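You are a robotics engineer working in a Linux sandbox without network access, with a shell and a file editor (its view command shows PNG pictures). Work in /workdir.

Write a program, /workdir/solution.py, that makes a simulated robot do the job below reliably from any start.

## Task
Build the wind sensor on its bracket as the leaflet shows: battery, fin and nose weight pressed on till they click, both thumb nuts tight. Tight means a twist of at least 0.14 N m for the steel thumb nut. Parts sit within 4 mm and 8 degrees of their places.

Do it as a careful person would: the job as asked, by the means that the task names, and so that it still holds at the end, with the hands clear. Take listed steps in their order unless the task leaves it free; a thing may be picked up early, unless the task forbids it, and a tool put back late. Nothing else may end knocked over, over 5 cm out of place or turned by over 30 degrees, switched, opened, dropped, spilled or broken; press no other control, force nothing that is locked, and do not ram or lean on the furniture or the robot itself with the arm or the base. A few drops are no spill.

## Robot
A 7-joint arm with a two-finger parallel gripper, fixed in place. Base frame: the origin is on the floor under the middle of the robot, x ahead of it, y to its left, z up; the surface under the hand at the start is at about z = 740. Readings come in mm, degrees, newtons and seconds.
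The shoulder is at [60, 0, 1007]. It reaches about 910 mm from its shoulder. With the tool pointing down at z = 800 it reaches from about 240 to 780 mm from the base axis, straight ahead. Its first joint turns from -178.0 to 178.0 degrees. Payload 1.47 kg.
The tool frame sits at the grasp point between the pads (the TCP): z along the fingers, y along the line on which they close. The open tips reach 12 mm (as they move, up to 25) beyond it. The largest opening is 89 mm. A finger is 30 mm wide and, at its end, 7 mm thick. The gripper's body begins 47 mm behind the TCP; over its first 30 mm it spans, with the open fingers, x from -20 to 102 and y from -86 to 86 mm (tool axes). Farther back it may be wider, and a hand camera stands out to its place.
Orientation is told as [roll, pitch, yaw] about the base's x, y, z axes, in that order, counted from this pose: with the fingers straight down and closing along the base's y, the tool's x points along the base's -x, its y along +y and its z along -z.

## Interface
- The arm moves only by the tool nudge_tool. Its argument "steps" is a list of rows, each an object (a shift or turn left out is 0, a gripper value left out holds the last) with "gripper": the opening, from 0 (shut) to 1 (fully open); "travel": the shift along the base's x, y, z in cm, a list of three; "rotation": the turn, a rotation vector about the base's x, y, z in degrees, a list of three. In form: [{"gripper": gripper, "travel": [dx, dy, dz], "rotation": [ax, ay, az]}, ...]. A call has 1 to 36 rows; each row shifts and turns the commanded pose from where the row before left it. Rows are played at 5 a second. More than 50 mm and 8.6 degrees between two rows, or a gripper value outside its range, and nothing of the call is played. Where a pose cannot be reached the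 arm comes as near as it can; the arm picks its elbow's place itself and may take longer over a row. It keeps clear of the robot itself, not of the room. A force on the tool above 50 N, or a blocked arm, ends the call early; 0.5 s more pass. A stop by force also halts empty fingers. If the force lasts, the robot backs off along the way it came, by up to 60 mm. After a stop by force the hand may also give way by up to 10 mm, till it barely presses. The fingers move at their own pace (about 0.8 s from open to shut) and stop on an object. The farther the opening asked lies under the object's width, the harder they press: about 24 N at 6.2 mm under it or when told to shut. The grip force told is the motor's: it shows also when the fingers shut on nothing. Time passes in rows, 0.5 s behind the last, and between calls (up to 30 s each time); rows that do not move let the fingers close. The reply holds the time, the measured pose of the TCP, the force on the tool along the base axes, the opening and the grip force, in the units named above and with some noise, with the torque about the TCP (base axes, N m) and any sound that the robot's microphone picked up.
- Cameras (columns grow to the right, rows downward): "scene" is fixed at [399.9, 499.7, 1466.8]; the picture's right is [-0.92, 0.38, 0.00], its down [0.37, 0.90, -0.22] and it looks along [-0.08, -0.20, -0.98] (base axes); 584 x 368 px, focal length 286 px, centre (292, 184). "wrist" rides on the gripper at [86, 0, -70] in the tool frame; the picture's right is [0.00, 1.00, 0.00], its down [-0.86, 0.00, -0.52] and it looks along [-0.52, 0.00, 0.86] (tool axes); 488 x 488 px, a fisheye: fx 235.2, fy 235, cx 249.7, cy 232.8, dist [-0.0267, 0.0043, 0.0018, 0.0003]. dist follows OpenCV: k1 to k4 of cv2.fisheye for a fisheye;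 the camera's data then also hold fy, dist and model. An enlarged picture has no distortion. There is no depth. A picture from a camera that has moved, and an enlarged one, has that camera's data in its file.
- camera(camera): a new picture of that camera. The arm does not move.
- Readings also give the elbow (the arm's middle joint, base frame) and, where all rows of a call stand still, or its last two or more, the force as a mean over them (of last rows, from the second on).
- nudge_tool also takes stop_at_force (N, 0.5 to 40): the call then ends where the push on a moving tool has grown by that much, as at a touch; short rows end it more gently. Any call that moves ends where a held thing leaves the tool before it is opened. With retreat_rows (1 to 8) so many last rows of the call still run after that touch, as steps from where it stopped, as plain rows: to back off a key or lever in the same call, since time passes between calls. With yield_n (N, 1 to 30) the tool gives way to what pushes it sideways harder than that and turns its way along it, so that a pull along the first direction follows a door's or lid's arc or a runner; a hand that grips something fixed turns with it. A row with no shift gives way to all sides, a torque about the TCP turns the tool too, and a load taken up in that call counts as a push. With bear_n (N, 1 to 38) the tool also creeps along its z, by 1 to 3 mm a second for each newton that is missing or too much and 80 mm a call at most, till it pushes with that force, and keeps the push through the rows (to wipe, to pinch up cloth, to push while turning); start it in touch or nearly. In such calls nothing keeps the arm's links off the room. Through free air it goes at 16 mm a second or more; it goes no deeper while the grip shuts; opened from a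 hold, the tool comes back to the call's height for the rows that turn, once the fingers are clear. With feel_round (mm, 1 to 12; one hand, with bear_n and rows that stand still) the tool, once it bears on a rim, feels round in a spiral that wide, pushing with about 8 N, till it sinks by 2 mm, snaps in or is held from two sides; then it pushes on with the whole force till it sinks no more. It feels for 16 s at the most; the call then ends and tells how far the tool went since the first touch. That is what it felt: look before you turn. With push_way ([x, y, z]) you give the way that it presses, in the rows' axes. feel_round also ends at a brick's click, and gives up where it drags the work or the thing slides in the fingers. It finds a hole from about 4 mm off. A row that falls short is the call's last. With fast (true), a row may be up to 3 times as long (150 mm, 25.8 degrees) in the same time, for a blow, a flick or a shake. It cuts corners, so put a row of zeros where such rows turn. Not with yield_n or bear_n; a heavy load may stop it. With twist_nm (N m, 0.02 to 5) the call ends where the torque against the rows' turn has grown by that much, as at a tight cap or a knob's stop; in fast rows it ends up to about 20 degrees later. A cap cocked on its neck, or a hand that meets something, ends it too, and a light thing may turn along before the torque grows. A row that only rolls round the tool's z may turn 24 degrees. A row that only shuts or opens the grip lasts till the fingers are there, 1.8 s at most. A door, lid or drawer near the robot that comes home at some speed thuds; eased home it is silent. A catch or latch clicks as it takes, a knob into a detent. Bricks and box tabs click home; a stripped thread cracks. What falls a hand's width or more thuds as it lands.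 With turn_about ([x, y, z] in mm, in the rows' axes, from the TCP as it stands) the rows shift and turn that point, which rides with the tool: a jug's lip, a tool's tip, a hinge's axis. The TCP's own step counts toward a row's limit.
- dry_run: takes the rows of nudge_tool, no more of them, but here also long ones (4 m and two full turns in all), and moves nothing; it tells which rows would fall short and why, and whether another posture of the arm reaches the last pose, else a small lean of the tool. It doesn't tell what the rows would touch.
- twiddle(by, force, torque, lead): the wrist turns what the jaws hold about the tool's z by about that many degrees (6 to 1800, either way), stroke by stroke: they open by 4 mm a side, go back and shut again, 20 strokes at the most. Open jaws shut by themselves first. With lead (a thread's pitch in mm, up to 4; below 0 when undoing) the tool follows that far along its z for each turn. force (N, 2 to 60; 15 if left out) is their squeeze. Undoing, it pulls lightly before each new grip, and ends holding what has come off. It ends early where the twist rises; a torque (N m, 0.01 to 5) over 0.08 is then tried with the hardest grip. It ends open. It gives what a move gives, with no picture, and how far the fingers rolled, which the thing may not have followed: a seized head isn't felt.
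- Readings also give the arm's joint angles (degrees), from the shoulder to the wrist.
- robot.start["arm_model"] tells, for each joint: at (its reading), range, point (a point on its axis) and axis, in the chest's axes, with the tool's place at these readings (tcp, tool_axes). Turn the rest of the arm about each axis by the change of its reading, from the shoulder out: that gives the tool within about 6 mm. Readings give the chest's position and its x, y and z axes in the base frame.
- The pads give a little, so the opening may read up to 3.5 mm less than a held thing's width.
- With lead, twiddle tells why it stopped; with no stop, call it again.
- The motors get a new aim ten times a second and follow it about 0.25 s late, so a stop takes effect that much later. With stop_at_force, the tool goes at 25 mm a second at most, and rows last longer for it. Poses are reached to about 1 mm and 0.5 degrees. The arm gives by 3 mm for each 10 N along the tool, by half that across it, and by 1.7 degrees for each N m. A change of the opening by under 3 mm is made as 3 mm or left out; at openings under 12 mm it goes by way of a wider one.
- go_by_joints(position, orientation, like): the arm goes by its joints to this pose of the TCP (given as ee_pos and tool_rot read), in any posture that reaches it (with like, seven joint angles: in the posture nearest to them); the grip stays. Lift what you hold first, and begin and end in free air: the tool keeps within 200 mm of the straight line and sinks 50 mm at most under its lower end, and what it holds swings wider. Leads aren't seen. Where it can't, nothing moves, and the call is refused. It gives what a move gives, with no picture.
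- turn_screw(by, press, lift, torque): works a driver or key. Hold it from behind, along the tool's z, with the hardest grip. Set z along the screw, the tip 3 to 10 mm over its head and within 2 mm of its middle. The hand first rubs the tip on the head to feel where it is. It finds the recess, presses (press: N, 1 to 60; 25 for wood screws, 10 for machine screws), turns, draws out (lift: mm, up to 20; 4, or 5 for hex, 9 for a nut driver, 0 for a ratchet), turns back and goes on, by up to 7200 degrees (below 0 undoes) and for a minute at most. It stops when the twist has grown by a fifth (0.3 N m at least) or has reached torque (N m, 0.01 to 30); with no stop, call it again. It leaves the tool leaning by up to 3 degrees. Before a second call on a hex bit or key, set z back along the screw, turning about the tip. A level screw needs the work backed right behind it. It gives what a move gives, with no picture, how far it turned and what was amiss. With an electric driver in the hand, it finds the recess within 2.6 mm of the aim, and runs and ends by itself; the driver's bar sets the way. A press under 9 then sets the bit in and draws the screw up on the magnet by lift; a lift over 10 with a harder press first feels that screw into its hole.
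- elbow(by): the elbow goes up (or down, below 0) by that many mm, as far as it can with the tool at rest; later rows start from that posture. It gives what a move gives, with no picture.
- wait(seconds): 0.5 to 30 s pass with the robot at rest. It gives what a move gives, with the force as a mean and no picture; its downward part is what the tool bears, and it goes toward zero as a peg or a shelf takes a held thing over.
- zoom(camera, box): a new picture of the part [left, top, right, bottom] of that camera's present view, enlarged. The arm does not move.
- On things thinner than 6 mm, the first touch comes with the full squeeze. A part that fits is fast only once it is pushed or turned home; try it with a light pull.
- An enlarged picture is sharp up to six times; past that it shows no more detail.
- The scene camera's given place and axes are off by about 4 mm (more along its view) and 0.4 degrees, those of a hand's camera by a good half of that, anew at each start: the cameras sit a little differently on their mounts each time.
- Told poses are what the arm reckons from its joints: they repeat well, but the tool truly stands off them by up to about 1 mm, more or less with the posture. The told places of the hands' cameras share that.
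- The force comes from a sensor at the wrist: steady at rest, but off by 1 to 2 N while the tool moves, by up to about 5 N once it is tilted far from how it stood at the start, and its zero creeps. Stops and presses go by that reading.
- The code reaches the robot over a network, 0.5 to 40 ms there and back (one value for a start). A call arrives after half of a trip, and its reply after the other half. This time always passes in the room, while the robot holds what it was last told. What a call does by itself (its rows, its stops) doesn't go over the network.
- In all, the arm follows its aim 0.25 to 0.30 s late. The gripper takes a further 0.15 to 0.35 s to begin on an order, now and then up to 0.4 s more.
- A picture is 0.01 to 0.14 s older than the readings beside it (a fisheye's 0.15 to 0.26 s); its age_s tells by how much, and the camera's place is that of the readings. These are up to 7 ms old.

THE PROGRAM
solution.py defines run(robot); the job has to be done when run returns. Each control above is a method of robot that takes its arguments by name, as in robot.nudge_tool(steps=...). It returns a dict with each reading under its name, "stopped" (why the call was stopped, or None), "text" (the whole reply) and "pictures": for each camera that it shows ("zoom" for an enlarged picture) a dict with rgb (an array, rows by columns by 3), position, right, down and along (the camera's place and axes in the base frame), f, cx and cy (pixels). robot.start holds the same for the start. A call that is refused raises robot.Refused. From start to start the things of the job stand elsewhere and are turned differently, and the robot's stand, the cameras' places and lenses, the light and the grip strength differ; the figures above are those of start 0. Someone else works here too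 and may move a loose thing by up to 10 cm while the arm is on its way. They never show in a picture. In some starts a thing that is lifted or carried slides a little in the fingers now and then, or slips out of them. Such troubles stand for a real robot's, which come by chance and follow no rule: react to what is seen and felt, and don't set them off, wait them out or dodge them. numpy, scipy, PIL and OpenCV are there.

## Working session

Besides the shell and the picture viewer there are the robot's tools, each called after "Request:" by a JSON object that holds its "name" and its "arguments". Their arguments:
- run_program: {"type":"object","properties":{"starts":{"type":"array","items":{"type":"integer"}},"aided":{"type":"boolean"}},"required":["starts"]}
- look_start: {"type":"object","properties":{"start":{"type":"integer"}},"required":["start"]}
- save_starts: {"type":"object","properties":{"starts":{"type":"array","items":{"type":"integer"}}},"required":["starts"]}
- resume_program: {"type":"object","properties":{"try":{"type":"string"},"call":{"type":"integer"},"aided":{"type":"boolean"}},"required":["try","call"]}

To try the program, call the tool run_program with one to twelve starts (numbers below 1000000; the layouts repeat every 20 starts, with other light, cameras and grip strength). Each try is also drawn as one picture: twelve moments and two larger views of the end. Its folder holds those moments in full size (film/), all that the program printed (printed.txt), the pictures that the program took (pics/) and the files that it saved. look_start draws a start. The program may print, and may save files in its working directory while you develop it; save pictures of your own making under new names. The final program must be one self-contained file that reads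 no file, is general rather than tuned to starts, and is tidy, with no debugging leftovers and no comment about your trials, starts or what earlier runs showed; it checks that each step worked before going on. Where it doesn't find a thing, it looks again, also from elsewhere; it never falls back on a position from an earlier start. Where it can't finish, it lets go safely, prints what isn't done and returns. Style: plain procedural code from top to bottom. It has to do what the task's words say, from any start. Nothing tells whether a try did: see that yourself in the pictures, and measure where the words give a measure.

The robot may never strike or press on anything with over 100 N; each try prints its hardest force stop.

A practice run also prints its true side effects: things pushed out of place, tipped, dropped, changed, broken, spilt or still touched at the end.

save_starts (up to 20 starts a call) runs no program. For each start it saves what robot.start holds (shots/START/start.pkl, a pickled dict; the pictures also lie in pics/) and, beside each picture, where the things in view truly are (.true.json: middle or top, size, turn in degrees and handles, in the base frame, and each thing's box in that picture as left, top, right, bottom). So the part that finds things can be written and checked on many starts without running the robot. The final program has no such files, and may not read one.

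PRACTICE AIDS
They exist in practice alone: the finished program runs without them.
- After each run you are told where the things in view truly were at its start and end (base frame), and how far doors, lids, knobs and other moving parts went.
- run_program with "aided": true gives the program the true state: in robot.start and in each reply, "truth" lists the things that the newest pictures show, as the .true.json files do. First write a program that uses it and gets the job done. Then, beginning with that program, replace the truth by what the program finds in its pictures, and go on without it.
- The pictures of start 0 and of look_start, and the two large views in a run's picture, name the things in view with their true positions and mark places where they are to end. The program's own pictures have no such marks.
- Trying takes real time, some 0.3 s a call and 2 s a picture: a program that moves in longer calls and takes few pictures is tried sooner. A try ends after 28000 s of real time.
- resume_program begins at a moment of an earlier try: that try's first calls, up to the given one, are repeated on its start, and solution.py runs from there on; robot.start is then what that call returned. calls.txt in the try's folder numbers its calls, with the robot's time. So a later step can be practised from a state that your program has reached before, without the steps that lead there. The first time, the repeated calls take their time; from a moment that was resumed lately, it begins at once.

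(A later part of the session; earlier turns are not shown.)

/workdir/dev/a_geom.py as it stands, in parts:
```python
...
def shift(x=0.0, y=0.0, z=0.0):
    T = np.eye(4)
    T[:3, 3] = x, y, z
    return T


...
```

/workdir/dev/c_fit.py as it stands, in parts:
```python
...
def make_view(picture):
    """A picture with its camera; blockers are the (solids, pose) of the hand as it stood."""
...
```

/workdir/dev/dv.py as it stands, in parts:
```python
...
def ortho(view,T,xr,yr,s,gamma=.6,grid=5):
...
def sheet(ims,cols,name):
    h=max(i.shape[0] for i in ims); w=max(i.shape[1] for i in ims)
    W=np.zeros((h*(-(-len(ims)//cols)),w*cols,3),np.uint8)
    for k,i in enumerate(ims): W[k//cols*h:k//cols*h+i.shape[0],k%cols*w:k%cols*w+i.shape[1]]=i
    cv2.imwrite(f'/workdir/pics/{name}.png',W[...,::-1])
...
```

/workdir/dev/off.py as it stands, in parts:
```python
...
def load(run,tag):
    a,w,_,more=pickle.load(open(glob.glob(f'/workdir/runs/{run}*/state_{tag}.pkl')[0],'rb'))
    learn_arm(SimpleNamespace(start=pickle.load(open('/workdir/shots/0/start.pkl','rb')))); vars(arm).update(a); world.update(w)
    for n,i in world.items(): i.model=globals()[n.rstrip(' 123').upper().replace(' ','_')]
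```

```bash
cd /workdir; ls -d runs/0[23]*; cat runs/026*/log.txt | cut -c1-330
```

```text
runs/020_start0
runs/021_start0
runs/022_start0
runs/023_start0
runs/024_start0
runs/025_start16
runs/026_start0
runs/026_start1
runs/026_start10
runs/026_start11
runs/026_start2
runs/026_start3
runs/026_start4
runs/026_start5
runs/026_start6
runs/026_start7
runs/026_start8
runs/026_start9
1 go_by_joints {'position': [50.81, 446.69, 912.65], 'orientation': [-12.31, -7.39, -29.51], 'like': [91.15, 10.0, 0.0, 112.0, 0.04, 72.3, -58.54]} t 2.0 real 1 [50.7, 446.9, 912.7] [-12.4, -7.3, -29.4] [0.2, -0.7, 0.2] [0.12, 0.01, 0.0] 88.8 0.1 [86.3, 10.1, 5.1, 112.0, -0.7, 72.3, -58.1] {} 
2 nudge_tool {'steps': (6, [-0.11, 0.21, 137.35], [-0.04, 0.13, 0.1])} t 3.8 real 2 [51.1, 446.5, 1049.8] [-12.3, -7.2, -29.3] [-0.1, -0.8, -0.2] [0.09, -0.04, 0.0] 88.8 0.1 [84.6, 6.0, 6.9, 94.4, -0.4, 93.9, -58.3] {} 
3 go_by_joints {'position': [37.46, 393.82, 985.27], 'orientation': [-12.58, -13.23, -41.28], 'like': [93.45, 0.0, 0.0, 112.0, -0.3, 86.15, -43.72]} t 5.0 real 3 [37.0, 393.8, 985.1] [-12.4, -13.3, -41.4] [0.1, -0.9, 0.4] [0.14, 0.02, 0.0] 88.8 0.0 [85.2, 0.0, 8.4, 112.1, -0.4, 86.1, -43.5] {} 
4 go_by_joints {'position': [-106.94, 432.54, 993.41], 'orientation': [-0.58, -2.61, -54.22], 'like': [111.14, 0.0, 0.0, 112.0, -0.11, 70.65, -14.56]} t 6.3 real 4 [-107.4, 432.1, 993.7] [-0.5, -3.0, -54.5] [-0.5, -0.2, -0.1] [0.03, -0.06, -0.01] 88.8 0.0 [92.4, 0.3, 18.9, 111.6, -0.3, 71.2, -14.1] {} 
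# 120 no free way for the hand
5 go_by_joints {'position': [102.76, 488.19, 1090.02], 'orientation': [0.0, 15.0, -95.0], 'like': [84.99, -9.86, 0.0, 111.94, -0.02, 62.9, 0.03]} t 7.4 real 6 [101.9, 488.5, 1090.5] [-0.1, 15.1, -94.8] [-0.2, 1.0, 0.1] [-0.13, -0.02, -0.01] 88.8 0.1 [83.0, -9.9, 1.8, 111.9, 0.5, 62.9, -0.5] {} 
6 wait {'seconds': 0.6} t 8.5 real 7 [102.8, 488.3, 1090.3] [0.1, 15.1, -94.8] [-0.5, 1.0, -0.2] [-0.14, -0.08, -0.02] 88.8 0.1 [83.0, -9.9, 1.9, 111.9, 0.3, 62.8, -0.5] {'mean force': [-0.32, 1.01, -0.05]} 
7 camera {'camera': 'wrist'} t None real 9 None None None None None None None {'taken': ''} 
8 go_by_joints {'position': [375.04, 375.38, 1090.02], 'orientation': [0.0, 15.0, -130.0], 'like': [49.99, -9.86, 0.0, 111.94, -0.02, 62.9, 0.03]} t 9.9 real 10 [376.7, 373.7, 1089.8] [0.0, 15.0, -130.1] [-0.6, 0.5, -0.2] [-0.07, -0.09, -0.02] 88.8 0.1 [50.2, -9.9, -0.4, 112.0, -0.1, 62.9, -0.1] {} 
9 wait {'seconds': 0.6} t 11.1 real 10 [375.0, 375.6, 1090.0] [0.0, 15.0, -130.1] [-0.6, 0.7, -0.2] [-0.08, -0.08, -0.03] 88.8 0.0 [50.4, -9.8, -0.3, 111.9, -0.1, 62.9, 0.2] {'mean force': [-0.69, 0.73, -0.14]} 
10 camera {'camera': 'wrist'} t None real 12 None None None None None None None {'taken': ''} 
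11 go_by_joints {'position': [533.38, 126.79, 1090.02], 'orientation': [0.0, 15.0, -165.0], 'like': [14.99, -9.86, 0.0, 111.94, -0.02, 62.9, 0.03]} t 12.7 real 13 [533.5, 126.0, 1089.7] [-0.2, 14.9, -164.8] [-1.1, 0.3, -0.3] [-0.04, -0.16, -0.01] 88.8 0.0 [15.9, -9.8, -1.0, 111.8, 0.1, 63.1, -0.4] {} 
12 wait {'seconds': 0.6} t 13.8 real 15 [533.4, 126.3, 1089.8] [-0.1, 14.9, -165.2] [-0.9, 0.3, -0.1] [-0.06, -0.12, -0.02] 88.8 0.1 [15.9, -9.8, -0.9, 111.9, -0.1, 63.0, 0.2] {'mean force': [-0.92, 0.35, -0.22]} 
13 camera {'camera': 'wrist'} t None real 17 None None None None None None None {'taken': ''} 
14 go_by_joints {'position': [520.49, -167.65, 1090.02], 'orientation': [0.0, 15.0, 160.0], 'like': [-20.01, -9.86, 0.0, 111.94, -0.02, 62.9, 0.03]} t 15.4 real 18 [520.4, -168.3, 1090.0] [0.1, 15.2, 159.8] [-0.7, -0.2, 0.2] [0.03, -0.09, 0.01] 88.8 0.0 [-19.7, -9.9, -0.3, 112.1, -0.2, 62.7, 0.3] {} 
15 wait {'seconds': 0.6} t 16.5 real 19 [520.6, -167.9, 1090.1] [0.2, 15.2, 159.9] [-0.9, -0.2, 0.0] [0.05, -0.13, 0.02] 88.8 0.0 [-19.6, -10.0, -0.3, 112.1, -0.3, 62.7, 0.3] {'mean force': [-0.74, -0.25, 0.1]} 
16 camera {'camera': 'wrist'} t None real 21 None None None None None None None {'taken': ''} 
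17 go_by_joints {'position': [341.05, -401.46, 1090.02], 'orientation': [0.0, 15.0, 125.0], 'like': [-55.01, -9.86, 0.0, 111.94, -0.02, 62.9, 0.03]} t 18.8 real 22 [342.2, -400.8, 1090.2] [0.1, 15.2, 125.0] [-0.4, -0.7, 0.0] [0.1, -0.05, 0.03] 88.8 0.1 [-54.0, -10.0, -0.7, 112.1, -0.3, 62.7, 0.4] {} 
18 wait {'seconds': 0.6} t 19.9 real 24 [342.1, -401.0, 1090.1] [0.1, 15.2, 125.0] [-0.5, -0.6, 0.1] [0.1, -0.05, 0.03] 88.8 0.0 [-54.0, -10.0, -0.7, 112.1, -0.3, 62.7, 0.3] {'mean force': [-0.42, -0.61, 0.05]} 
19 camera {'camera': 'wrist'} t None real 26 None None None None None None None {'taken': ''} 
1 go_by_joints {'position': [196.65, 411.91, 912.32], 'orientation': [-16.48, -4.52, -33.04], 'like': [71.7, 10.0, 0.0, 112.0, -0.08, 75.11, -74.55]} t 2.3 real 3 [196.5, 411.9, 912.1] [-16.5, -4.8, -33.1] [-0.6, 0.0, 0.6] [0.04, -0.09, 0.02] 88.8 0.1 [69.2, 10.1, 2.8, 112.0, -0.7, 75.2, -74.0] {} 
2 nudge_tool {'steps': (6, [-0.15, -0.01, 137.68], [-0.17, -0.23, -0.06])} t 4.1 real 5 [197.0, 411.5, 1050.1] [-16.4, -4.7, -33.0] [-0.7, 0.4, -0.2] [-0.07, -0.08, 0.02] 88.8 0.0 [67.7, 6.0, 4.3, 94.3, -0.6, 96.8, -74.2] {} 
3 go_by_joints {'position': [123.58, 379.14, 985.64], 'orientation': [-16.75, -11.61, -41.74], 'like': [80.77, 0.0, 0.0, 112.0, -0.44, 88.33, -55.65]} t 5.3 real 6 [123.2, 379.4, 985.8] [-16.5, -11.7, -41.6] [-1.7, 0.5, 0.8] [0.0, -0.22, 0.08] 88.8 0.0 [72.0, -0.2, 9.0, 112.2, -0.7, 88.1, -55.6] {} 
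4 go_by_joints {'position': [-73.44, 440.45, 992.59], 'orientation': [-0.94, -3.22, -54.44], 'like': [106.92, 0.0, 0.0, 112.0, -0.12, 71.39, -18.54]} t 6.9 real 8 [-74.3, 440.4, 992.6] [-0.8, -3.5, -54.6] [-0.4, 0.1, 0.0] [-0.01, -0.06, 0.01] 88.8 0.0 [83.2, 0.1, 23.9, 111.8, -0.4, 71.6, -18.1] {} 
# 120 no free way for the hand
5 go_by_joints {'position': [102.78, 488.29, 1090.14], 'orientation': [0.0, 15.05, -95.0], 'like': [84.99, -9.83, 0.0, 111.88, 0.04, 62.92, 0.01]} t 8.9 real 9 [101.8, 489.1, 1089.5] [-0.3, 15.0, -95.0] [1.1, -0.6, -0.6] [0.1, 0.14, 0.05] 88.8 0.1 [81.7, -9.7, 3.0, 111.9, 0.9, 62.7, -0.6] {} 
6 wait {'seconds': 0.6} t 10.0 real 10 [101.4, 488.7, 1089.7] [-0.3, 15.1, -95.0] [0.9, -0.2, -0.6] [0.04, 0.12, 0.04] 88.8 0.1 [81.8, -9.8, 3.0, 112.0, 0.9, 62.8, -0.6] {'mean force': [1.02, -0.29, -0.59]} 
7 camera {'camera': 'wrist'} t None real 11 None None None None None None None {'taken': ''} 
8 go_by_joints {'position': [375.17, 375.43, 1090.14], 'orientation': [0.0, 15.05, -130.0], 'like': [49.99, -9.83, 0.0, 111.88, 0.04, 62.92, 0.01]} t 11.5 real 13 [375.4, 375.1, 1089.3] [-0.1, 15.1, -130.3] [0.5, -0.3, -0.1] [0.03, 0.07, 0.02] 88.8 0.1 [49.7, -9.9, 0.3, 112.2, 0.1, 62.7, 0.2] {} 
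9 wait {'seconds': 0.6} t 12.6 real 14 [374.1, 376.2, 1089.2] [0.1, 15.1, -130.1] [-0.1, -0.2, -0.4] [0.02, -0.02, 0.0] 88.8 0.0 [49.8, -9.9, 0.4, 112.2, -0.1, 62.6, 0.3] {'mean force': [0.09, -0.09, -0.16]} 
10 camera {'camera': 'wrist'} t None real 16 None None None None None None None {'taken': ''} 
11 go_by_joints {'position': [533.57, 126.74, 1090.14], 'orientation': [0.0, 15.05, -165.0], 'like': [14.99, -9.83, 0.0, 111.88, 0.04, 62.92, 0.01]} t 14.2 real 17 [532.3, 126.2, 1089.0] [0.1, 15.0, -165.0] [-0.9, -0.2, -0.2] [0.03, -0.13, 0.0] 88.8 0.1 [15.6, -10.1, -0.5, 112.4, -0.2, 62.7, 0.1] {} 
12 wait {'seconds': 0.6} t 15.4 real 18 [532.7, 127.6, 1089.2] [0.0, 15.0, -165.0] [-0.9, -0.5, 0.2] [0.06, -0.12, 0.02] 88.8 0.1 [15.6, -10.0, -0.5, 112.2, -0.2, 62.7, 0.3] {'mean force': [-0.89, -0.54, -0.04]} 
13 camera {'camera': 'wrist'} t None real 20 None None None None None None None {'taken': ''} 
14 go_by_joints {'position': [520.68, -167.82, 1090.14], 'orientation': [0.0, 15.05, 160.0], 'like': [-20.01, -9.83, 0.0, 111.88, 0.04, 62.92, 0.01]} t 17.0 real 21 [519.3, -168.3, 1089.0] [0.0, 15.2, 160.0] [-1.4, -0.2, 0.5] [0.04, -0.18, 0.02] 88.8 0.0 [-17.5, -10.2, -2.4, 112.5, -0.5, 62.5, 0.2] {} 
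15 wait {'seconds': 0.6} t 18.1 real 23 [519.6, -167.3, 1089.0] [0.0, 15.2, 160.0] [-1.4, -0.8, 0.3] [0.12, -0.18, 0.05] 88.8 0.1 [-17.5, -10.2, -2.3, 112.5, -0.5, 62.5, 0.4] {'mean force': [-1.47, -0.6, 0.47]} 
16 camera {'camera': 'wrist'} t None real 25 None None None None None None None {'taken': ''} 
17 go_by_joints {'position': [341.16, -401.73, 1090.14], 'orientation': [0.0, 15.05, 125.0], 'like': [-55.01, -9.83, 0.0, 111.88, 0.04, 62.92, 0.01]} t 20.4 real 26 [342.0, -400.7, 1090.2] [0.2, 14.9, 125.1] [-1.4, 0.1, 0.5] [0.01, -0.19, 0.04] 88.8 0.0 [-54.0, -9.8, -0.7, 111.7, -0.4, 63.1, 0.3] {} 
18 wait {'seconds': 0.6} t 21.5 real 27 [341.9, -400.8, 1090.2] [0.2, 14.9, 125.1] [-1.0, 0.1, 0.9] [0.02, -0.12, 0.02] 88.8 0.0 [-54.0, -9.8, -0.7, 111.8, -0.4, 63.1, 0.3] {'mean force': [-1.36, 0.09, 0.63]} 
19 camera {'camera': 'wrist'} t None real 29 None None None None None None None {'taken': ''} 
1 go_by_joints {'position': [93.95, 452.37, 913.35], 'orientation': [-11.65, -5.89, -19.02], 'like': [86.84, 10.0, 0.0, 112.0, -2.5, 70.84, -72.47]} t 2.4 real 2 [93.3, 452.2, 913.5] [-11.7, -6.1, -18.7] [0.0, 0.0, -0.6] [-0.03, -0.02, -0.02] 88.8 0.1 [83.8, 10.0, 3.4, 112.0, -3.3, 71.0, -72.0] {} 
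2 nudge_tool {'steps': (6, [-0.65, -0.17, 136.65], [-0.12, -0.19, 0.32])} t 4.2 real 3 [93.8, 452.1, 1050.6] [-11.6, -6.0, -18.8] [0.1, 0.0, -0.4] [-0.04, 0.02, -0.01] 88.8 0.2 [82.1, 6.0, 5.3, 94.3, -3.0, 92.5, -73.0] {} 
3 go_by_joints {'position': [58.34, 399.47, 985.52], 'orientation': [-12.92, -11.52, -31.85], 'like': [91.57, 0.0, 0.0, 112.0, -2.25, 85.09, -54.76]} t 5.4 real 4 [58.3, 399.3, 985.7] [-12.9, -11.5, -31.8] [-0.3, 0.5, -0.5] [-0.11, -0.06, -0.01] 88.8 0.0 [83.9, -0.1, 7.7, 112.0, -2.2, 85.0, -54.8] {} 
4 go_by_joints {'position': [-100.63, 436.77, 993.97], 'orientation': [-0.06, -2.4, -50.96], 'like': [110.51, 0.0, 0.0, 112.0, -0.74, 70.28, -18.28]} t 7.7 real 7 [-99.6, 437.0, 993.9] [0.1, -2.5, -51.2] [-0.1, -0.1, -0.5] [-0.01, -0.01, 0.01] 88.8 0.1 [91.6, 0.1, 18.9, 111.9, -1.0, 70.4, -18.0] {} 
# 120 no free way for the hand
5 go_by_joints {'position': [102.73, 488.29, 1090.01], 'orientation': [-0.0, 15.0, -95.0], 'like': [84.98, -9.87, 0.0, 111.98, 0.01, 62.88, -0.04]} t 9.7 real 8 [101.3, 488.4, 1088.9] [0.3, 15.1, -95.0] [0.1, 0.0, -0.5] [0.04, 0.03, 0.01] 88.8 0.1 [82.0, -9.9, 3.0, 112.2, 0.3, 62.6, 0.0] {} 
6 wait {'seconds': 0.6} t 10.8 real 9 [101.4, 488.4, 1089.0] [0.2, 15.1, -95.0] [0.2, -0.2, -0.2] [0.06, 0.05, 0.03] 88.8 0.1 [82.0, -9.9, 3.0, 112.2, 0.3, 62.6, 0.0] {'mean force': [0.17, -0.18, -0.29]} 
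7 camera {'camera': 'wrist'} t None real 13 None None None None None None None {'taken': ''} 
8 go_by_joints {'position': [375.01, 375.49, 1090.01], 'orientation': [-0.0, 15.0, -130.0], 'like': [49.98, -9.87, 0.0, 111.98, 0.01, 62.88, -0.04]} t 12.3 real 14 [374.1, 374.7, 1088.7] [-0.3, 15.1, -130.3] [-0.4, 0.1, -0.4] [0.01, -0.08, 0.0] 88.8 0.1 [48.9, -10.1, 1.0, 112.4, 0.4, 62.6, 0.0] {} 
9 wait {'seconds': 0.6} t 13.4 real 14 [373.0, 375.8, 1089.9] [-0.1, 15.1, -130.1] [-0.4, 0.0, -0.2] [0.02, -0.05, 0.01] 88.8 0.0 [49.1, -10.1, 1.1, 112.3, 0.3, 62.7, 0.1] {'mean force': [-0.28, 0.0, -0.22]} 
10 camera {'camera': 'wrist'} t None real 17 None None None None None None None {'taken': ''} 
11 go_by_joints {'position': [533.36, 126.92, 1090.01], 'orientation': [-0.0, 15.0, -165.0], 'like': [14.98, -9.87, 0.0, 111.98, 0.01, 62.88, -0.04]} t 15.7 real 19 [533.3, 128.4, 1090.2] [0.1, 14.9, -164.9] [-0.4, 0.2, 0.1] [-0.04, -0.1, -0.02] 88.8 0.1 [14.8, -9.7, 0.4, 111.7, -0.1, 63.1, 0.2] {} 
12 wait {'seconds': 0.6} t 16.8 real 20 [532.8, 128.8, 1089.9] [0.1, 14.9, -164.9] [-0.1, 0.1, 0.0] [-0.02, -0.03, 0.01] 88.8 0.0 [14.8, -9.8, 0.4, 111.8, -0.1, 63.0, 0.2] {'mean force': [-0.05, 0.23, -0.05]} 
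13 camera {'camera': 'wrist'} t None real 23 None None None None None None None {'taken': ''} 
14 go_by_joints {'position': [520.49, -167.52, 1090.01], 'orientation': [-0.0, 15.0, 160.0], 'like': [-20.02, -9.87, 0.0, 111.98, 0.01, 62.88, -0.04]} t 19.1 real 26 [520.8, -166.1, 1090.4] [0.1, 15.1, 160.1] [-0.3, 0.2, 0.3] [-0.02, -0.03, 0.0] 88.8 0.1 [-18.8, -9.9, -0.8, 112.0, -0.3, 62.9, 0.3] {} 
15 wait {'seconds': 0.6} t 20.2 real 26 [520.8, -166.1, 1090.4] [0.1, 15.1, 160.1] [-0.4, 0.1, 0.2] [0.0, -0.07, 0.01] 88.8 0.0 [-18.8, -10.0, -0.9, 112.0, -0.3, 62.9, 0.3] {'mean force': [-0.23, 0.14, 0.2]} 
16 camera {'camera': 'wrist'} t None real 29 None None None None None None None {'taken': ''} 
17 go_by_joints {'position': [341.07, -401.34, 1090.01], 'orientation': [-0.0, 15.0, 125.0], 'like': [-55.02, -9.87, 0.0, 111.98, 0.01, 62.88, -0.04]} t 21.9 real 31 [340.8, -400.4, 1090.3] [0.0, 15.2, 124.8] [-0.1, 0.2, -0.3] [-0.06, -0.03, -0.01] 88.8 0.0 [-54.2, -10.2, -0.7, 112.3, -0.2, 62.7, 0.4] {} 
18 wait {'seconds': 0.6} t 23.0 real 33 [341.2, -399.9, 1090.2] [0.1, 15.2, 124.9] [-0.1, 0.0, -0.4] [-0.03, -0.04, 0.0] 88.8 0.1 [-54.1, -10.2, -0.6, 112.3, -0.3, 62.7, 0.5] {'mean force': [-0.09, 0.06, -0.37]} 
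19 camera {'camera': 'wrist'} t None real 36 None None None None None None None {'taken': ''} 
1 go_by_joints {'position': [-69.28, 425.01, 913.34], 'orientation': [-3.15, -15.34, -42.2], 'like': [109.2, 10.0, 0.0, 112.0, -4.72, 73.03, -26.26]} t 1.4 real 1 [-68.9, 425.2, 914.0] [-3.4, -15.3, -42.4] [0.2, 0.1, 0.0] [-0.04, 0.02, -0.02] 88.8 0.0 [105.6, 10.1, 3.7, 111.8, -5.1, 73.4, -25.8] {} 
2 nudge_tool {'steps': (6, [0.38, 0.19, 136.66], [-0.15, 0.2, -0.27])} t 3.2 real 3 [-68.3, 425.0, 1050.0] [-3.3, -15.3, -42.2] [0.0, 0.2, -0.4] [-0.04, -0.02, -0.02] 88.8 0.0 [103.7, 6.1, 6.0, 94.3, -4.8, 94.7, -27.4] {} 
3 go_by_joints {'position': [-45.1, 377.9, 985.99], 'orientation': [-3.54, -18.77, -50.34], 'like': [107.77, 0.0, 0.0, 112.0, -3.61, 86.74, -20.55]} t 4.4 real 4 [-45.1, 377.8, 985.6] [-3.6, -19.0, -50.4] [0.0, 0.0, 0.0] [0.0, 0.01, -0.02] 88.8 0.1 [101.9, 0.2, 5.9, 111.8, -3.6, 87.0, -20.4] {} 
# 120 no free way for the hand
4 go_by_joints {'position': [102.93, 488.25, 1090.02], 'orientation': [0.01, 15.0, -95.02], 'like': [84.99, -9.87, 0.0, 111.99, -0.04, 62.86, -0.01]} t 6.5 real 6 [101.5, 488.0, 1090.0] [0.3, 14.9, -94.9] [0.1, 0.2, -0.4] [-0.01, 0.0, 0.01] 88.8 0.1 [82.6, -9.8, 2.4, 111.8, 0.2, 63.1, 0.0] {} 
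5 wait {'seconds': 0.6} t 7.6 real 7 [101.6, 488.0, 1089.8] [0.2, 14.8, -94.9] [0.0, 0.1, -0.4] [0.0, 0.0, 0.0] 88.8 0.0 [82.6, -9.8, 2.4, 111.8, 0.2, 63.1, -0.1] {'mean force': [0.1, 0.13, -0.4]} 
6 camera {'camera': 'wrist'} t None real 9 None None None None None None None {'taken': ''} 
7 go_by_joints {'position': [375.17, 375.35, 1090.02], 'orientation': [0.01, 15.0, -130.02], 'like': [49.99, -9.87, 0.0, 111.99, -0.04, 62.86, -0.01]} t 9.2 real 10 [374.9, 374.6, 1089.8] [0.0, 14.9, -129.9] [0.1, 0.1, -0.1] [0.0, 0.01, 0.0] 88.8 0.3 [51.6, -9.9, -1.5, 112.0, -0.3, 63.0, 0.2] {} 
8 wait {'seconds': 0.6} t 10.3 real 11 [373.8, 374.9, 1089.7] [0.0, 14.9, -130.0] [0.2, 0.2, -0.3] [-0.02, 0.03, 0.0] 88.8 0.0 [51.7, -10.0, -1.5, 112.1, -0.3, 63.0, 0.3] {'mean force': [0.2, 0.15, -0.2]} 
9 camera {'camera': 'wrist'} t None real 13 None None None None None None None {'taken': ''} 
10 go_by_joints {'position': [533.42, 126.71, 1090.02], 'orientation': [0.01, 15.0, -165.02], 'like': [14.99, -9.87, 0.0, 111.99, -0.04, 62.86, -0.01]} t 12.6 real 16 [533.1, 128.5, 1090.7] [0.2, 15.2, -164.9] [0.3, 0.2, -0.2] [-0.04, 0.03, -0.01] 88.8 0.0 [15.8, -9.9, -0.4, 112.0, -0.4, 62.8, 0.4] {} 
< truncated lines 91-180 >
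... {'seconds': 0.6} t 7.9 real 8 [520.1, -168.9, 1090.3] [0.2, 15.2, 160.2] [0.4, 0.5, -0.2] [-0.07, 0.05, -0.02] 88.8 0.1 [-20.3, -9.9, 0.1, 112.0, 0.0, 62.7, -0.3] {'mean force': [0.31, 0.4, -0.13]} 
6 camera {'camera': 'wrist'} t None real 9 None None None None None None None {'taken': ''} 
7 go_by_joints {'position': [533.34, 126.96, 1090.02], 'orientation': [-0.0, 15.0, -164.98], 'like': [14.99, -9.79, 0.0, 111.9, 0.04, 62.87, -0.0]} t 9.3 real 10 [532.6, 126.7, 1090.1] [0.1, 14.8, -164.8] [0.2, 0.5, 0.0] [-0.05, 0.03, -0.01] 88.8 0.1 [14.2, -9.9, 0.8, 111.9, 0.1, 63.2, -0.3] {} 
8 wait {'seconds': 0.6} t 10.4 real 11 [532.8, 125.6, 1090.1] [-0.1, 14.9, -165.0] [0.2, -0.1, 0.2] [0.01, 0.04, 0.01] 88.8 0.0 [14.0, -10.0, 0.7, 112.0, 0.3, 63.1, -0.4] {'mean force': [0.2, -0.05, 0.06]} 
9 camera {'camera': 'wrist'} t None real 12 None None None None None None None {'taken': ''} 
10 go_by_joints {'position': [374.93, 375.5, 1090.02], 'orientation': [-0.0, 15.0, -129.98], 'like': [49.99, -9.79, 0.0, 111.9, 0.04, 62.87, -0.0]} t 12.6 real 14 [375.8, 375.2, 1090.3] [-0.1, 15.0, -130.1] [0.1, 0.2, -0.2] [-0.02, 0.01, 0.0] 88.8 0.0 [48.3, -9.8, 1.4, 111.9, 0.4, 62.9, -0.3] {} 
11 wait {'seconds': 0.6} t 13.7 real 15 [375.8, 375.0, 1090.2] [-0.1, 15.0, -130.1] [0.0, 0.2, -0.2] [-0.02, -0.01, 0.0] 88.8 0.1 [48.3, -9.8, 1.4, 111.9, 0.4, 62.9, -0.3] {'mean force': [-0.04, 0.23, -0.13]} 
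12 camera {'camera': 'wrist'} t None real 17 None None None None None None None {'taken': ''} 
13 go_by_joints {'position': [102.61, 488.23, 1090.02], 'orientation': [-0.0, 15.0, -94.98], 'like': [84.99, -9.79, 0.0, 111.9, 0.04, 62.87, -0.0]} t 15.9 real 18 [103.6, 488.1, 1090.2] [0.0, 15.2, -95.0] [0.2, 0.2, -0.2] [-0.02, 0.03, 0.01] 88.8 0.1 [82.6, -10.0, 2.1, 112.1, 0.5, 62.7, -0.4] {} 
14 wait {'seconds': 0.6} t 17.0 real 19 [103.6, 488.1, 1090.1] [0.0, 15.2, -95.0] [0.1, 0.1, -0.1] [-0.01, 0.02, 0.0] 88.8 0.0 [82.6, -10.0, 2.1, 112.1, 0.4, 62.7, -0.4] {'mean force': [0.14, 0.2, -0.12]} 
15 camera {'camera': 'wrist'} t None real 21 None None None None None None None {'taken': ''} 
16 go_by_joints {'position': [-36.51, 479.39, 918.56], 'orientation': [-0.17, -4.8, -78.56], 'like': [101.3, 10.0, 0.0, 112.0, 0.22, 62.79, -0.2]} t 18.1 real 22 [-35.7, 479.2, 919.0] [0.0, -5.2, -78.3] [-0.7, -0.2, -0.4] [0.06, -0.08, 0.01] 88.8 0.1 [98.7, 10.2, 2.8, 111.7, -0.5, 63.4, 0.0] {} 
17 nudge_tool {'steps': (6, [0.81, -0.19, 131.44], [-0.35, -0.25, 0.28])} t 20.6 real 24 [-36.0, 479.6, 1050.1] [-0.1, -5.0, -78.4] [0.0, 0.1, 0.2] [-0.01, -0.01, 0.01] 88.8 0.0 [96.9, 6.2, 4.7, 94.9, -0.4, 83.9, 0.0] {} 
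18 go_by_joints {'position': [-32.78, 417.82, 987.15], 'orientation': [0.3, -10.66, -77.23], 'like': [102.67, 0.0, 0.0, 112.0, -0.29, 78.64, -0.0]} t 21.7 real 25 [-32.9, 417.6, 987.0] [0.3, -10.5, -77.5] [0.3, 0.3, 0.3] [-0.03, 0.04, -0.01] 88.8 0.1 [96.6, -0.2, 6.1, 112.2, -0.3, 78.5, 0.2] {} 
# 120 no free way for the hand
1 go_by_joints {'position': [341.27, -401.23, 1090.04], 'orientation': [-0.0, 15.01, 125.0], 'like': [-55.03, -9.89, 0.0, 112.0, 0.0, 62.87, 0.01]} t 3.6 real 2 [341.4, -401.3, 1089.5] [-0.1, 14.9, 125.2] [0.1, -0.1, -0.5] [0.01, 0.01, 0.0] 88.7 0.0 [-54.7, -9.8, -0.3, 111.9, 0.1, 62.9, -0.2] {} 
2 wait {'seconds': 0.6} t 4.7 real 3 [341.2, -401.2, 1089.7] [0.0, 15.0, 125.0] [0.4, -0.2, -0.3] [0.01, 0.05, -0.01] 88.7 0.0 [-54.6, -9.9, -0.3, 112.0, 0.0, 62.9, 0.1] {'mean force': [0.18, -0.06, -0.52]} 
3 camera {'camera': 'wrist'} t None real 5 None None None None None None None {'taken': ''} 
4 go_by_joints {'position': [520.67, -167.36, 1090.04], 'orientation': [-0.0, 15.01, 160.0], 'like': [-20.03, -9.89, 0.0, 112.0, 0.0, 62.87, 0.01]} t 6.2 real 6 [521.4, -165.7, 1090.3] [0.0, 14.8, 159.9] [0.1, -0.1, -0.1] [0.02, 0.0, 0.01] 88.7 0.0 [-19.7, -9.7, 0.0, 111.6, -0.1, 63.2, 0.4] {} 
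5 wait {'seconds': 0.6} t 7.3 real 7 [520.6, -167.5, 1090.4] [0.1, 14.8, 159.9] [0.5, -0.3, -0.3] [0.04, 0.06, 0.01] 88.7 0.0 [-19.9, -9.7, 0.0, 111.7, -0.2, 63.2, 0.2] {'mean force': [0.31, -0.28, -0.47]} 
6 camera {'camera': 'wrist'} t None real 9 None None None None None None None {'taken': ''} 
7 go_by_joints {'position': [533.49, 127.11, 1090.04], 'orientation': [-0.0, 15.01, -165.0], 'like': [14.97, -9.89, 0.0, 112.0, 0.0, 62.87, 0.01]} t 9.6 real 10 [533.7, 125.7, 1090.1] [0.0, 15.0, -165.0] [0.5, -0.6, -0.3] [0.1, 0.07, 0.03] 88.7 0.0 [13.9, -9.8, 0.9, 111.9, 0.2, 63.0, -0.3] {} 
8 wait {'seconds': 0.6} t 10.7 real 11 [533.6, 125.8, 1090.1] [0.0, 15.0, -165.0] [0.7, -0.5, -0.4] [0.08, 0.09, 0.03] 88.7 0.0 [13.9, -9.8, 0.9, 111.9, 0.2, 63.0, -0.2] {'mean force': [0.6, -0.54, -0.46]} 
9 camera {'camera': 'wrist'} t None real 13 None None None None None None None {'taken': ''} 
10 go_by_joints {'position': [375.08, 375.68, 1090.04], 'orientation': [-0.0, 15.01, -130.0], 'like': [49.97, -9.89, 0.0, 112.0, 0.0, 62.87, 0.01]} t 12.2 real 14 [373.8, 375.6, 1089.5] [0.0, 15.0, -130.0] [0.3, -0.1, -0.4] [0.03, 0.05, 0.02] 88.7 0.1 [48.1, -10.0, 1.8, 112.1, 0.3, 62.8, -0.2] {} 
11 wait {'seconds': 0.6} t 13.3 real 15 [375.4, 374.7, 1089.7] [0.1, 15.0, -130.0] [0.9, -0.6, 0.1] [0.09, 0.14, 0.05] 88.7 0.1 [48.0, -9.9, 1.8, 112.0, 0.3, 62.9, -0.4] {'mean force': [0.74, -0.66, -0.18]} 
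12 camera {'camera': 'wrist'} t None real 17 None None None None None None None {'taken': ''} 
13 go_by_joints {'position': [102.75, 488.44, 1090.04], 'orientation': [-0.0, 15.01, -95.0], 'like': [84.97, -9.89, 0.0, 112.0, 0.0, 62.87, 0.01]} t 14.9 real 18 [102.0, 487.5, 1090.5] [0.0, 15.0, -95.1] [0.4, -0.8, 0.2] [0.12, 0.07, 0.03] 88.7 0.0 [82.5, -10.0, 2.4, 111.9, 0.5, 63.1, -0.2] {} 
14 wait {'seconds': 0.6} t 16.0 real 19 [103.5, 487.3, 1090.6] [0.0, 15.0, -95.1] [0.4, -0.3, 0.1] [0.04, 0.08, 0.02] 88.7 0.0 [82.3, -10.0, 2.3, 112.0, 0.5, 63.1, -0.4] {'mean force': [0.43, -0.48, 0.24]} 
15 camera {'camera': 'wrist'} t None real 20 None None None None None None None {'taken': ''} 
16 go_by_joints {'position': [-35.37, 479.39, 918.26], 'orientation': [-0.24, -4.99, -78.74], 'like': [101.13, 10.0, 0.0, 112.0, 0.25, 62.98, -0.2]} t 17.4 real 21 [-35.6, 478.4, 918.4] [-0.3, -4.9, -78.8] [0.0, -0.6, -0.1] [0.09, 0.0, 0.01] 88.7 0.0 [97.9, 9.8, 3.4, 112.3, -0.3, 62.8, 0.4] {} 
17 nudge_tool {'steps': (6, [-0.23, -0.99, 131.74], [0.08, 0.07, -0.06])} t 20.0 real 24 [-35.7, 478.5, 1050.2] [-0.3, -5.0, -78.8] [0.1, -0.6, -0.2] [0.08, 0.02, 0.0] 88.7 0.0 [96.2, 6.0, 5.4, 95.2, -0.3, 83.8, 0.4] {} 
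18 go_by_joints {'position': [-29.52, 419.48, 987.06], 'orientation': [0.25, -10.57, -78.07], 'like': [102.14, 0.0, 0.0, 112.0, -0.22, 78.57, 0.3]} t 21.1 real 25 [-29.6, 419.5, 986.7] [0.3, -10.4, -78.0] [-0.2, -0.2, -0.5] [0.02, -0.03, 0.01] 88.7 0.1 [95.6, 0.0, 6.6, 112.1, -0.3, 78.4, 0.3] {} 
# 120 no free way for the hand
1 go_by_joints {'position': [-25.83, 451.73, 913.62], 'orientation': [-8.67, -7.44, -29.6], 'like': [100.75, 10.0, 0.0, 112.0, -0.01, 69.4, -49.1]} t 1.8 real 1 [-26.2, 451.5, 913.0] [-8.6, -7.4, -29.6] [-0.4, -0.5, 0.1] [0.07, -0.05, 0.01] 88.8 0.0 [97.0, 10.0, 4.0, 112.2, -0.7, 69.2, -48.5] {} 
2 nudge_tool {'steps': (6, [-0.37, -0.23, 136.38], [0.08, -0.0, 0.01])} t 3.6 real 2 [-26.1, 451.5, 1050.1] [-8.6, -7.3, -29.5] [0.1, -0.5, 0.0] [0.07, 0.02, 0.0] 88.8 0.0 [95.1, 5.9, 6.1, 94.6, -0.5, 90.8, -48.7] {} 
3 go_by_joints {'position': [-18.05, 397.33, 985.29], 'orientation': [-9.3, -12.86, -41.03], 'like': [101.33, 0.0, 0.0, 112.0, -0.38, 83.83, -36.52]} t 4.7 real 3 [-18.3, 397.0, 985.0] [-9.1, -12.8, -41.1] [-0.3, -0.4, 0.2] [0.06, -0.04, 0.02] 88.8 0.1 [94.6, -0.1, 6.8, 112.2, -0.4, 83.6, -36.3] {} 
# 120 no free way for the hand
4 go_by_joints {'position': [102.73, 488.34, 1090.11], 'orientation': [0.0, 15.04, -95.0], 'like': [85.01, -9.86, 0.0, 111.93, -0.03, 62.91, 0.01]} t 6.4 real 5 [103.1, 488.7, 1090.2] [-0.1, 15.0, -95.1] [0.1, 0.2, 0.0] [-0.03, 0.01, 0.0] 88.8 0.1 [83.6, -9.7, 1.3, 111.7, 0.3, 63.0, -0.2] {} 
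5 wait {'seconds': 0.6} t 7.5 real 6 [102.7, 488.6, 1089.9] [0.0, 14.9, -95.0] [0.0, 0.1, 0.4] [-0.04, 0.01, 0.0] 88.8 0.1 [83.6, -9.7, 1.3, 111.8, 0.3, 63.0, -0.2] {'mean force': [-0.05, 0.29, 0.3]} 
6 camera {'camera': 'wrist'} t None real 8 None None None None None None None {'taken': ''} 
7 go_by_joints {'position': [375.11, 375.52, 1090.11], 'orientation': [0.0, 15.04, -130.0], 'like': [50.01, -9.86, 0.0, 111.93, -0.03, 62.91, 0.01]} t 9.0 real 9 [375.9, 374.5, 1090.9] [-0.1, 15.0, -130.1] [0.1, -0.1, 0.5] [-0.01, 0.02, 0.0] 88.8 0.1 [51.5, -9.9, -1.5, 111.8, -0.2, 63.0, 0.1] {} 
8 wait {'seconds': 0.6} t 10.2 real 10 [375.0, 375.6, 1089.9] [0.1, 15.0, -129.9] [0.2, 0.0, 0.7] [-0.02, 0.05, 0.01] 88.8 0.0 [51.7, -9.8, -1.5, 112.0, -0.4, 62.8, 0.2] {'mean force': [0.17, 0.08, 0.83]} 
9 camera {'camera': 'wrist'} t None real 11 None None None None None None None {'taken': ''} 
10 go_by_joints {'position': [533.51, 126.87, 1090.11], 'orientation': [0.0, 15.04, -165.0], 'like': [15.01, -9.86, 0.0, 111.93, -0.03, 62.91, 0.01]} t 11.6 real 12 [534.1, 125.2, 1090.2] [-0.1, 15.0, -165.0] [1.2, -0.5, 0.8] [0.05, 0.16, 0.01] 88.8 0.0 [14.9, -9.8, -0.2, 111.8, 0.2, 62.9, -0.3] {} 
11 wait {'seconds': 0.6} t 12.7 real 13 [533.7, 126.9, 1090.5] [0.1, 15.2, -164.9] [-0.3, -0.4, 0.7] [0.06, -0.02, 0.01] 88.8 0.1 [15.1, -9.9, 0.0, 112.0, -0.1, 62.7, 0.0] {'mean force': [-0.04, -0.41, 0.69]} 
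12 camera {'camera': 'wrist'} t None real 15 None None None None None None None {'taken': ''} 
13 go_by_joints {'position': [520.64, -167.67, 1090.11], 'orientation': [0.0, 15.04, 160.0], 'like': [-19.99, -9.86, 0.0, 111.93, -0.03, 62.91, 0.01]} t 14.3 real 16 [520.4, -168.6, 1090.3] [0.0, 15.1, 159.9] [-0.5, -0.5, 0.6] [0.08, -0.05, 0.02] 88.8 0.2 [-19.5, -9.9, -0.6, 111.9, -0.1, 62.8, 0.1] {} 
14 wait {'seconds': 0.6} t 15.5 real 17 [520.7, -167.7, 1090.1] [0.0, 15.1, 160.0] [-0.3, -0.4, 0.8] [0.07, -0.01, 0.02] 88.8 0.1 [-19.3, -9.9, -0.6, 112.0, -0.2, 62.8, 0.1] {'mean force': [-0.25, -0.41, 0.57]} 
15 camera {'camera': 'wrist'} t None real 19 None None None None None None None {'taken': ''} 
16 go_by_joints {'position': [341.17, -401.56, 1090.11], 'orientation': [0.0, 15.04, 125.0], 'like': [-54.99, -9.86, 0.0, 111.93, -0.03, 62.91, 0.01]} t 16.9 real 20 [339.6, -402.4, 1090.0] [0.1, 14.9, 125.1] [-0.1, -0.7, 0.3] [0.1, 0.01, 0.01] 88.8 0.1 [-55.1, -9.8, 0.0, 111.9, 0.0, 63.0, -0.2] {} 
17 wait {'seconds': 0.6} t 18.1 real 21 [341.2, -401.3, 1089.8] [0.1, 14.9, 125.1] [0.0, -0.7, 0.3] [0.11, 0.02, 0.01] 88.8 0.1 [-55.0, -9.8, 0.0, 111.9, 0.0, 63.0, -0.1] {'mean force': [0.16, -0.76, 0.27]} 
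18 camera {'camera': 'wrist'} t None real 23 None None None None None None None {'taken': ''} 
1 go_by_joints {'position': [68.07, 424.97, 912.52], 'orientation': [-16.88, -9.14, -28.74], 'like': [88.9, 10.0, 0.0, 112.0, -0.0, 77.14, -60.99]} t 2.0 real 1 [67.7, 424.6, 912.4] [-16.8, -9.1, -28.9] [-0.6, 0.1, -0.3] [-0.03, -0.07, 0.02] 88.8 0.1 [82.3, 9.9, 7.0, 112.3, -1.0, 76.9, -60.0] {} 
2 nudge_tool {'steps': (6, [-0.37, -0.37, 137.48], [0.09, -0.01, -0.15])} t 3.8 real 3 [67.5, 423.6, 1049.8] [-16.8, -8.9, -28.9] [-0.6, -0.1, -0.5] [0.0, -0.08, 0.03] 88.8 0.0 [80.6, 5.7, 8.8, 94.7, -0.5, 98.6, -60.3] {} 
3 go_by_joints {'position': [58.62, 378.68, 986.06], 'orientation': [-15.5, -15.32, -42.15], 'like': [90.45, 0.0, 0.0, 112.0, -0.38, 89.67, -45.22]} t 4.9 real 3 [58.2, 378.5, 985.6] [-15.7, -15.3, -42.2] [-0.4, 0.2, -0.3] [-0.03, -0.06, 0.02] 88.8 0.0 [80.8, 0.1, 9.6, 112.0, -0.2, 89.7, -45.3] {} 
4 go_by_joints {'position': [-97.52, 430.73, 992.22], 'orientation': [-0.88, -3.7, -54.7], 'like': [110.16, 0.0, 0.0, 112.0, -0.13, 71.82, -15.06]} t 6.3 real 5 [-98.4, 431.2, 992.3] [-1.0, -4.1, -54.8] [-0.2, 0.3, 0.0] [-0.04, -0.01, 0.0] 88.8 0.0 [89.1, 0.5, 21.2, 111.4, -0.3, 72.4, -14.8] {} 
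# 120 no free way for the hand
5 go_by_joints {'position': [102.85, 488.23, 1090.1], 'orientation': [0.0, 15.04, -95.0], 'like': [85.01, -9.88, 0.0, 111.97, -0.0, 62.89, 0.03]} t 7.5 real 6 [103.5, 488.3, 1090.1] [-0.2, 15.1, -95.2] [0.2, 0.2, -0.3] [-0.02, 0.03, 0.0] 88.8 0.2 [81.4, -9.9, 3.2, 112.0, 1.0, 62.7, -0.7] {} 
6 wait {'seconds': 0.6} t 8.7 real 7 [103.2, 488.1, 1090.0] [-0.1, 15.1, -95.0] [0.3, -0.1, 0.2] [0.0, 0.05, 0.01] 88.8 0.0 [81.4, -9.9, 3.2, 112.0, 0.9, 62.8, -0.7] {'mean force': [0.26, 0.02, 0.1]} 
7 camera {'camera': 'wrist'} t None real 9 None None None None None None None {'taken': ''} 
8 go_by_joints {'position': [375.22, 375.4, 1090.1], 'orientation': [0.0, 15.04, -130.0], 'like': [50.01, -9.88, 0.0, 111.97, -0.0, 62.89, 0.03]} t 10.1 real 10 [376.2, 374.7, 1089.6] [-0.1, 14.9, -130.1] [0.1, 0.1, 0.4] [-0.03, 0.02, -0.01] 88.8 0.1 [49.7, -9.7, 0.1, 111.8, 0.1, 63.0, -0.2] {} 
9 wait {'seconds': 0.6} t 11.2 real 11 [375.1, 375.4, 1090.7] [0.1, 14.9, -129.9] [0.1, 0.1, 0.2] [-0.02, 0.01, -0.01] 88.8 0.1 [49.9, -9.8, 0.1, 111.7, 0.0, 63.1, -0.1] {'mean force': [0.02, 0.05, 0.23]} 
10 camera {'camera': 'wrist'} t None real 12 None None None None None None None {'taken': ''} 
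11 go_by_joints {'position': [533.61, 126.75, 1090.1], 'orientation': [0.0, 15.04, -165.0], 'like': [15.01, -9.88, 0.0, 111.97, -0.0, 62.89, 0.03]} t 12.6 real 13 [534.0, 125.3, 1090.5] [-0.1, 15.3, -165.3] [0.1, -0.2, 0.2] [0.02, 0.01, 0.01] 88.8 0.1 [16.3, -10.0, -1.4, 112.1, -0.2, 62.6, 0.2] {} 
12 wait {'seconds': 0.6} t 13.8 real 14 [533.6, 126.5, 1090.2] [0.0, 15.3, -165.0] [0.1, -0.1, 0.3] [0.01, 0.02, 0.0] 88.8 0.0 [16.4, -10.0, -1.3, 112.2, -0.3, 62.6, 0.2] {'mean force': [0.05, -0.17, 0.24]} 
13 camera {'camera': 'wrist'} t None real 16 None None None None None None None {'taken': ''} 
14 go_by_joints {'position': [520.73, -167.78, 1090.1], 'orientation': [0.0, 15.04, 160.0], 'like': [-19.99, -9.88, 0.0, 111.97, -0.0, 62.89, 0.03]} t 16.0 real 18 [520.5, -166.6, 1089.8] [0.1, 15.1, 160.1] [-0.3, -0.1, 0.1] [0.03, -0.04, 0.0] 88.8 0.1 [-19.7, -10.0, -0.1, 112.1, -0.1, 62.8, 0.1] {} 
15 wait {'seconds': 0.6} t 17.1 real 19 [521.3, -166.7, 1089.9] [0.1, 15.1, 160.2] [-0.1, -0.1, -0.1] [0.03, -0.02, 0.0] 88.8 0.1 [-19.7, -9.8, -0.1, 112.0, -0.1, 62.8, 0.1] {'mean force': [-0.07, -0.09, 0.03]} 
16 camera {'camera': 'wrist'} t None real 20 None None None None None None None {'taken': ''} 
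17 go_by_joints {'position': [341.25, -401.67, 1090.1], 'orientation': [0.0, 15.04, 125.0], 'like': [-54.99, -9.88, 0.0, 111.97, -0.0, 62.89, 0.03]} t 18.6 real 21 [340.6, -401.1, 1089.7] [-0.4, 14.9, 124.8] [-0.2, -0.2, -0.1] [-0.01, -0.03, -0.01] 88.8 0.1 [-50.3, -9.9, -4.5, 112.0, -0.6, 63.0, 0.6] {} 
18 wait {'seconds': 0.6} t 19.7 real 22 [341.4, -400.0, 1089.6] [-0.1, 15.1, 125.0] [-0.4, 0.1, -0.3] [-0.03, -0.06, 0.0] 88.8 0.0 [-50.1, -10.1, -4.3, 112.2, -0.9, 62.8, 0.8] {'mean force': [-0.32, 0.07, -0.21]} 
19 camera {'camera': 'wrist'} t None real 24 None None None None None None None {'taken': ''} 
```

```bash
cd /workdir/dev; cat > t18.py <<'E'
from dv import *
ims=[]
for s in (0,2,4,5,9,11,13,16):
    d=pickle.load(open(f'/workdir/shots/{s}/start.pkl','rb')); v=make_view(d['pictures']['scene']); print(s,d['joint angles'],d['elbow'],d['chest position'])
    ims.append(ortho(v,shift(0,0,740),(-300,250),(-250,300),.85,grid=50))
sheet(ims,4,'m1')
E
python3 t18.py; cut -c1-300 ../runs/026_start11/log.txt | head -4; cut -c1-300 ../runs/026_start11/calls.txt | head
```

```text
0 [62.3, -11.1, 0.6, 109.4, 0.1, 81.7, -117.1] [57.0, -4.0, 1304.8] [0.0, -0.0, 1006.9]
2 [81.6, -48.3, -47.8, 127.4, -33.7, 89.6, -134.4] [69.9, -199.0, 1227.9] [0.0, -0.1, 1007.2]
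4 [70.0, -38.1, -36.5, 130.0, -21.7, 82.8, -137.4] [39.1, -150.0, 1262.9] [-0.1, -0.1, 1007.1]
5 [67.5, -34.5, -31.9, 124.4, -17.5, 86.0, -138.5] [36.1, -129.9, 1274.1] [0.0, -0.0, 1007.2]
9 [57.8, 6.1, 0.2, 82.6, 0.0, 91.4, -122.0] [103.8, 70.0, 1292.8] [0.1, -0.1, 1007.1]
11 [98.4, 19.3, 29.3, 79.9, -9.4, 83.2, -52.5] [13.9, 135.0, 1269.0] [-0.0, 0.1, 1007.2]
13 [-41.3, -12.8, 6.4, 108.6, 1.4, 84.0, 144.8] [53.0, 13.9, 1303.8] [0.1, -0.2, 1007.0]
16 [86.7, -38.5, -54.2, 116.4, -30.3, 88.7, -139.9] [93.1, -161.1, 1254.9] [0.1, -0.1, 1006.9]
1 go_by_joints {'position': [-69.28, 425.01, 913.34], 'orientation': [-3.15, -15.34, -42.2], 'like': [109.2, 10.0, 0.0, 112.0, -4.72, 73.03, -26.26]} t 1.4 real 1 [-68.9, 425.2, 914.0] [-3.4, -15.3, -42.4] [0.2, 0.1, 0.0] [-0.04, 0.02, -0.02] 88.8 0.0 [105.6, 10.1, 3.7, 111.8, -5.1, 73.4, -25.8] {} 
2 nudge_tool {'steps': (6, [0.38, 0.19, 136.66], [-0.15, 0.2, -0.27])} t 3.2 real 3 [-68.3, 425.0, 1050.0] [-3.3, -15.3, -42.2] [0.0, 0.2, -0.4] [-0.04, -0.02, -0.02] 88.8 0.0 [103.7, 6.1, 6.0, 94.3, -4.8, 94.7, -27.4] {} 
3 go_by_joints {'position': [-45.1, 377.9, 985.99], 'orientation': [-3.54, -18.77, -50.34], 'like': [107.77, 0.0, 0.0, 112.0, -3.61, 86.74, -20.55]} t 4.4 real 4 [-45.1, 377.8, 985.6] [-3.6, -19.0, -50.4] [0.0, 0.0, 0.0] [0.0, 0.01, -0.02] 88.8 0.1 [101.9, 0.2, 5.9, 111.8, -3.6, 87.0, -20.4] {} 
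# 120 no free way for the hand
1 1.4 s go_by_joints
2 3.2 s nudge_tool
3 4.4 s go_by_joints
4 6.5 s go_by_joints
5 7.6 s wait
6 7.6 s camera
7 9.2 s go_by_joints
8 10.3 s wait
9 10.4 s camera
10 12.6 s go_by_joints
```

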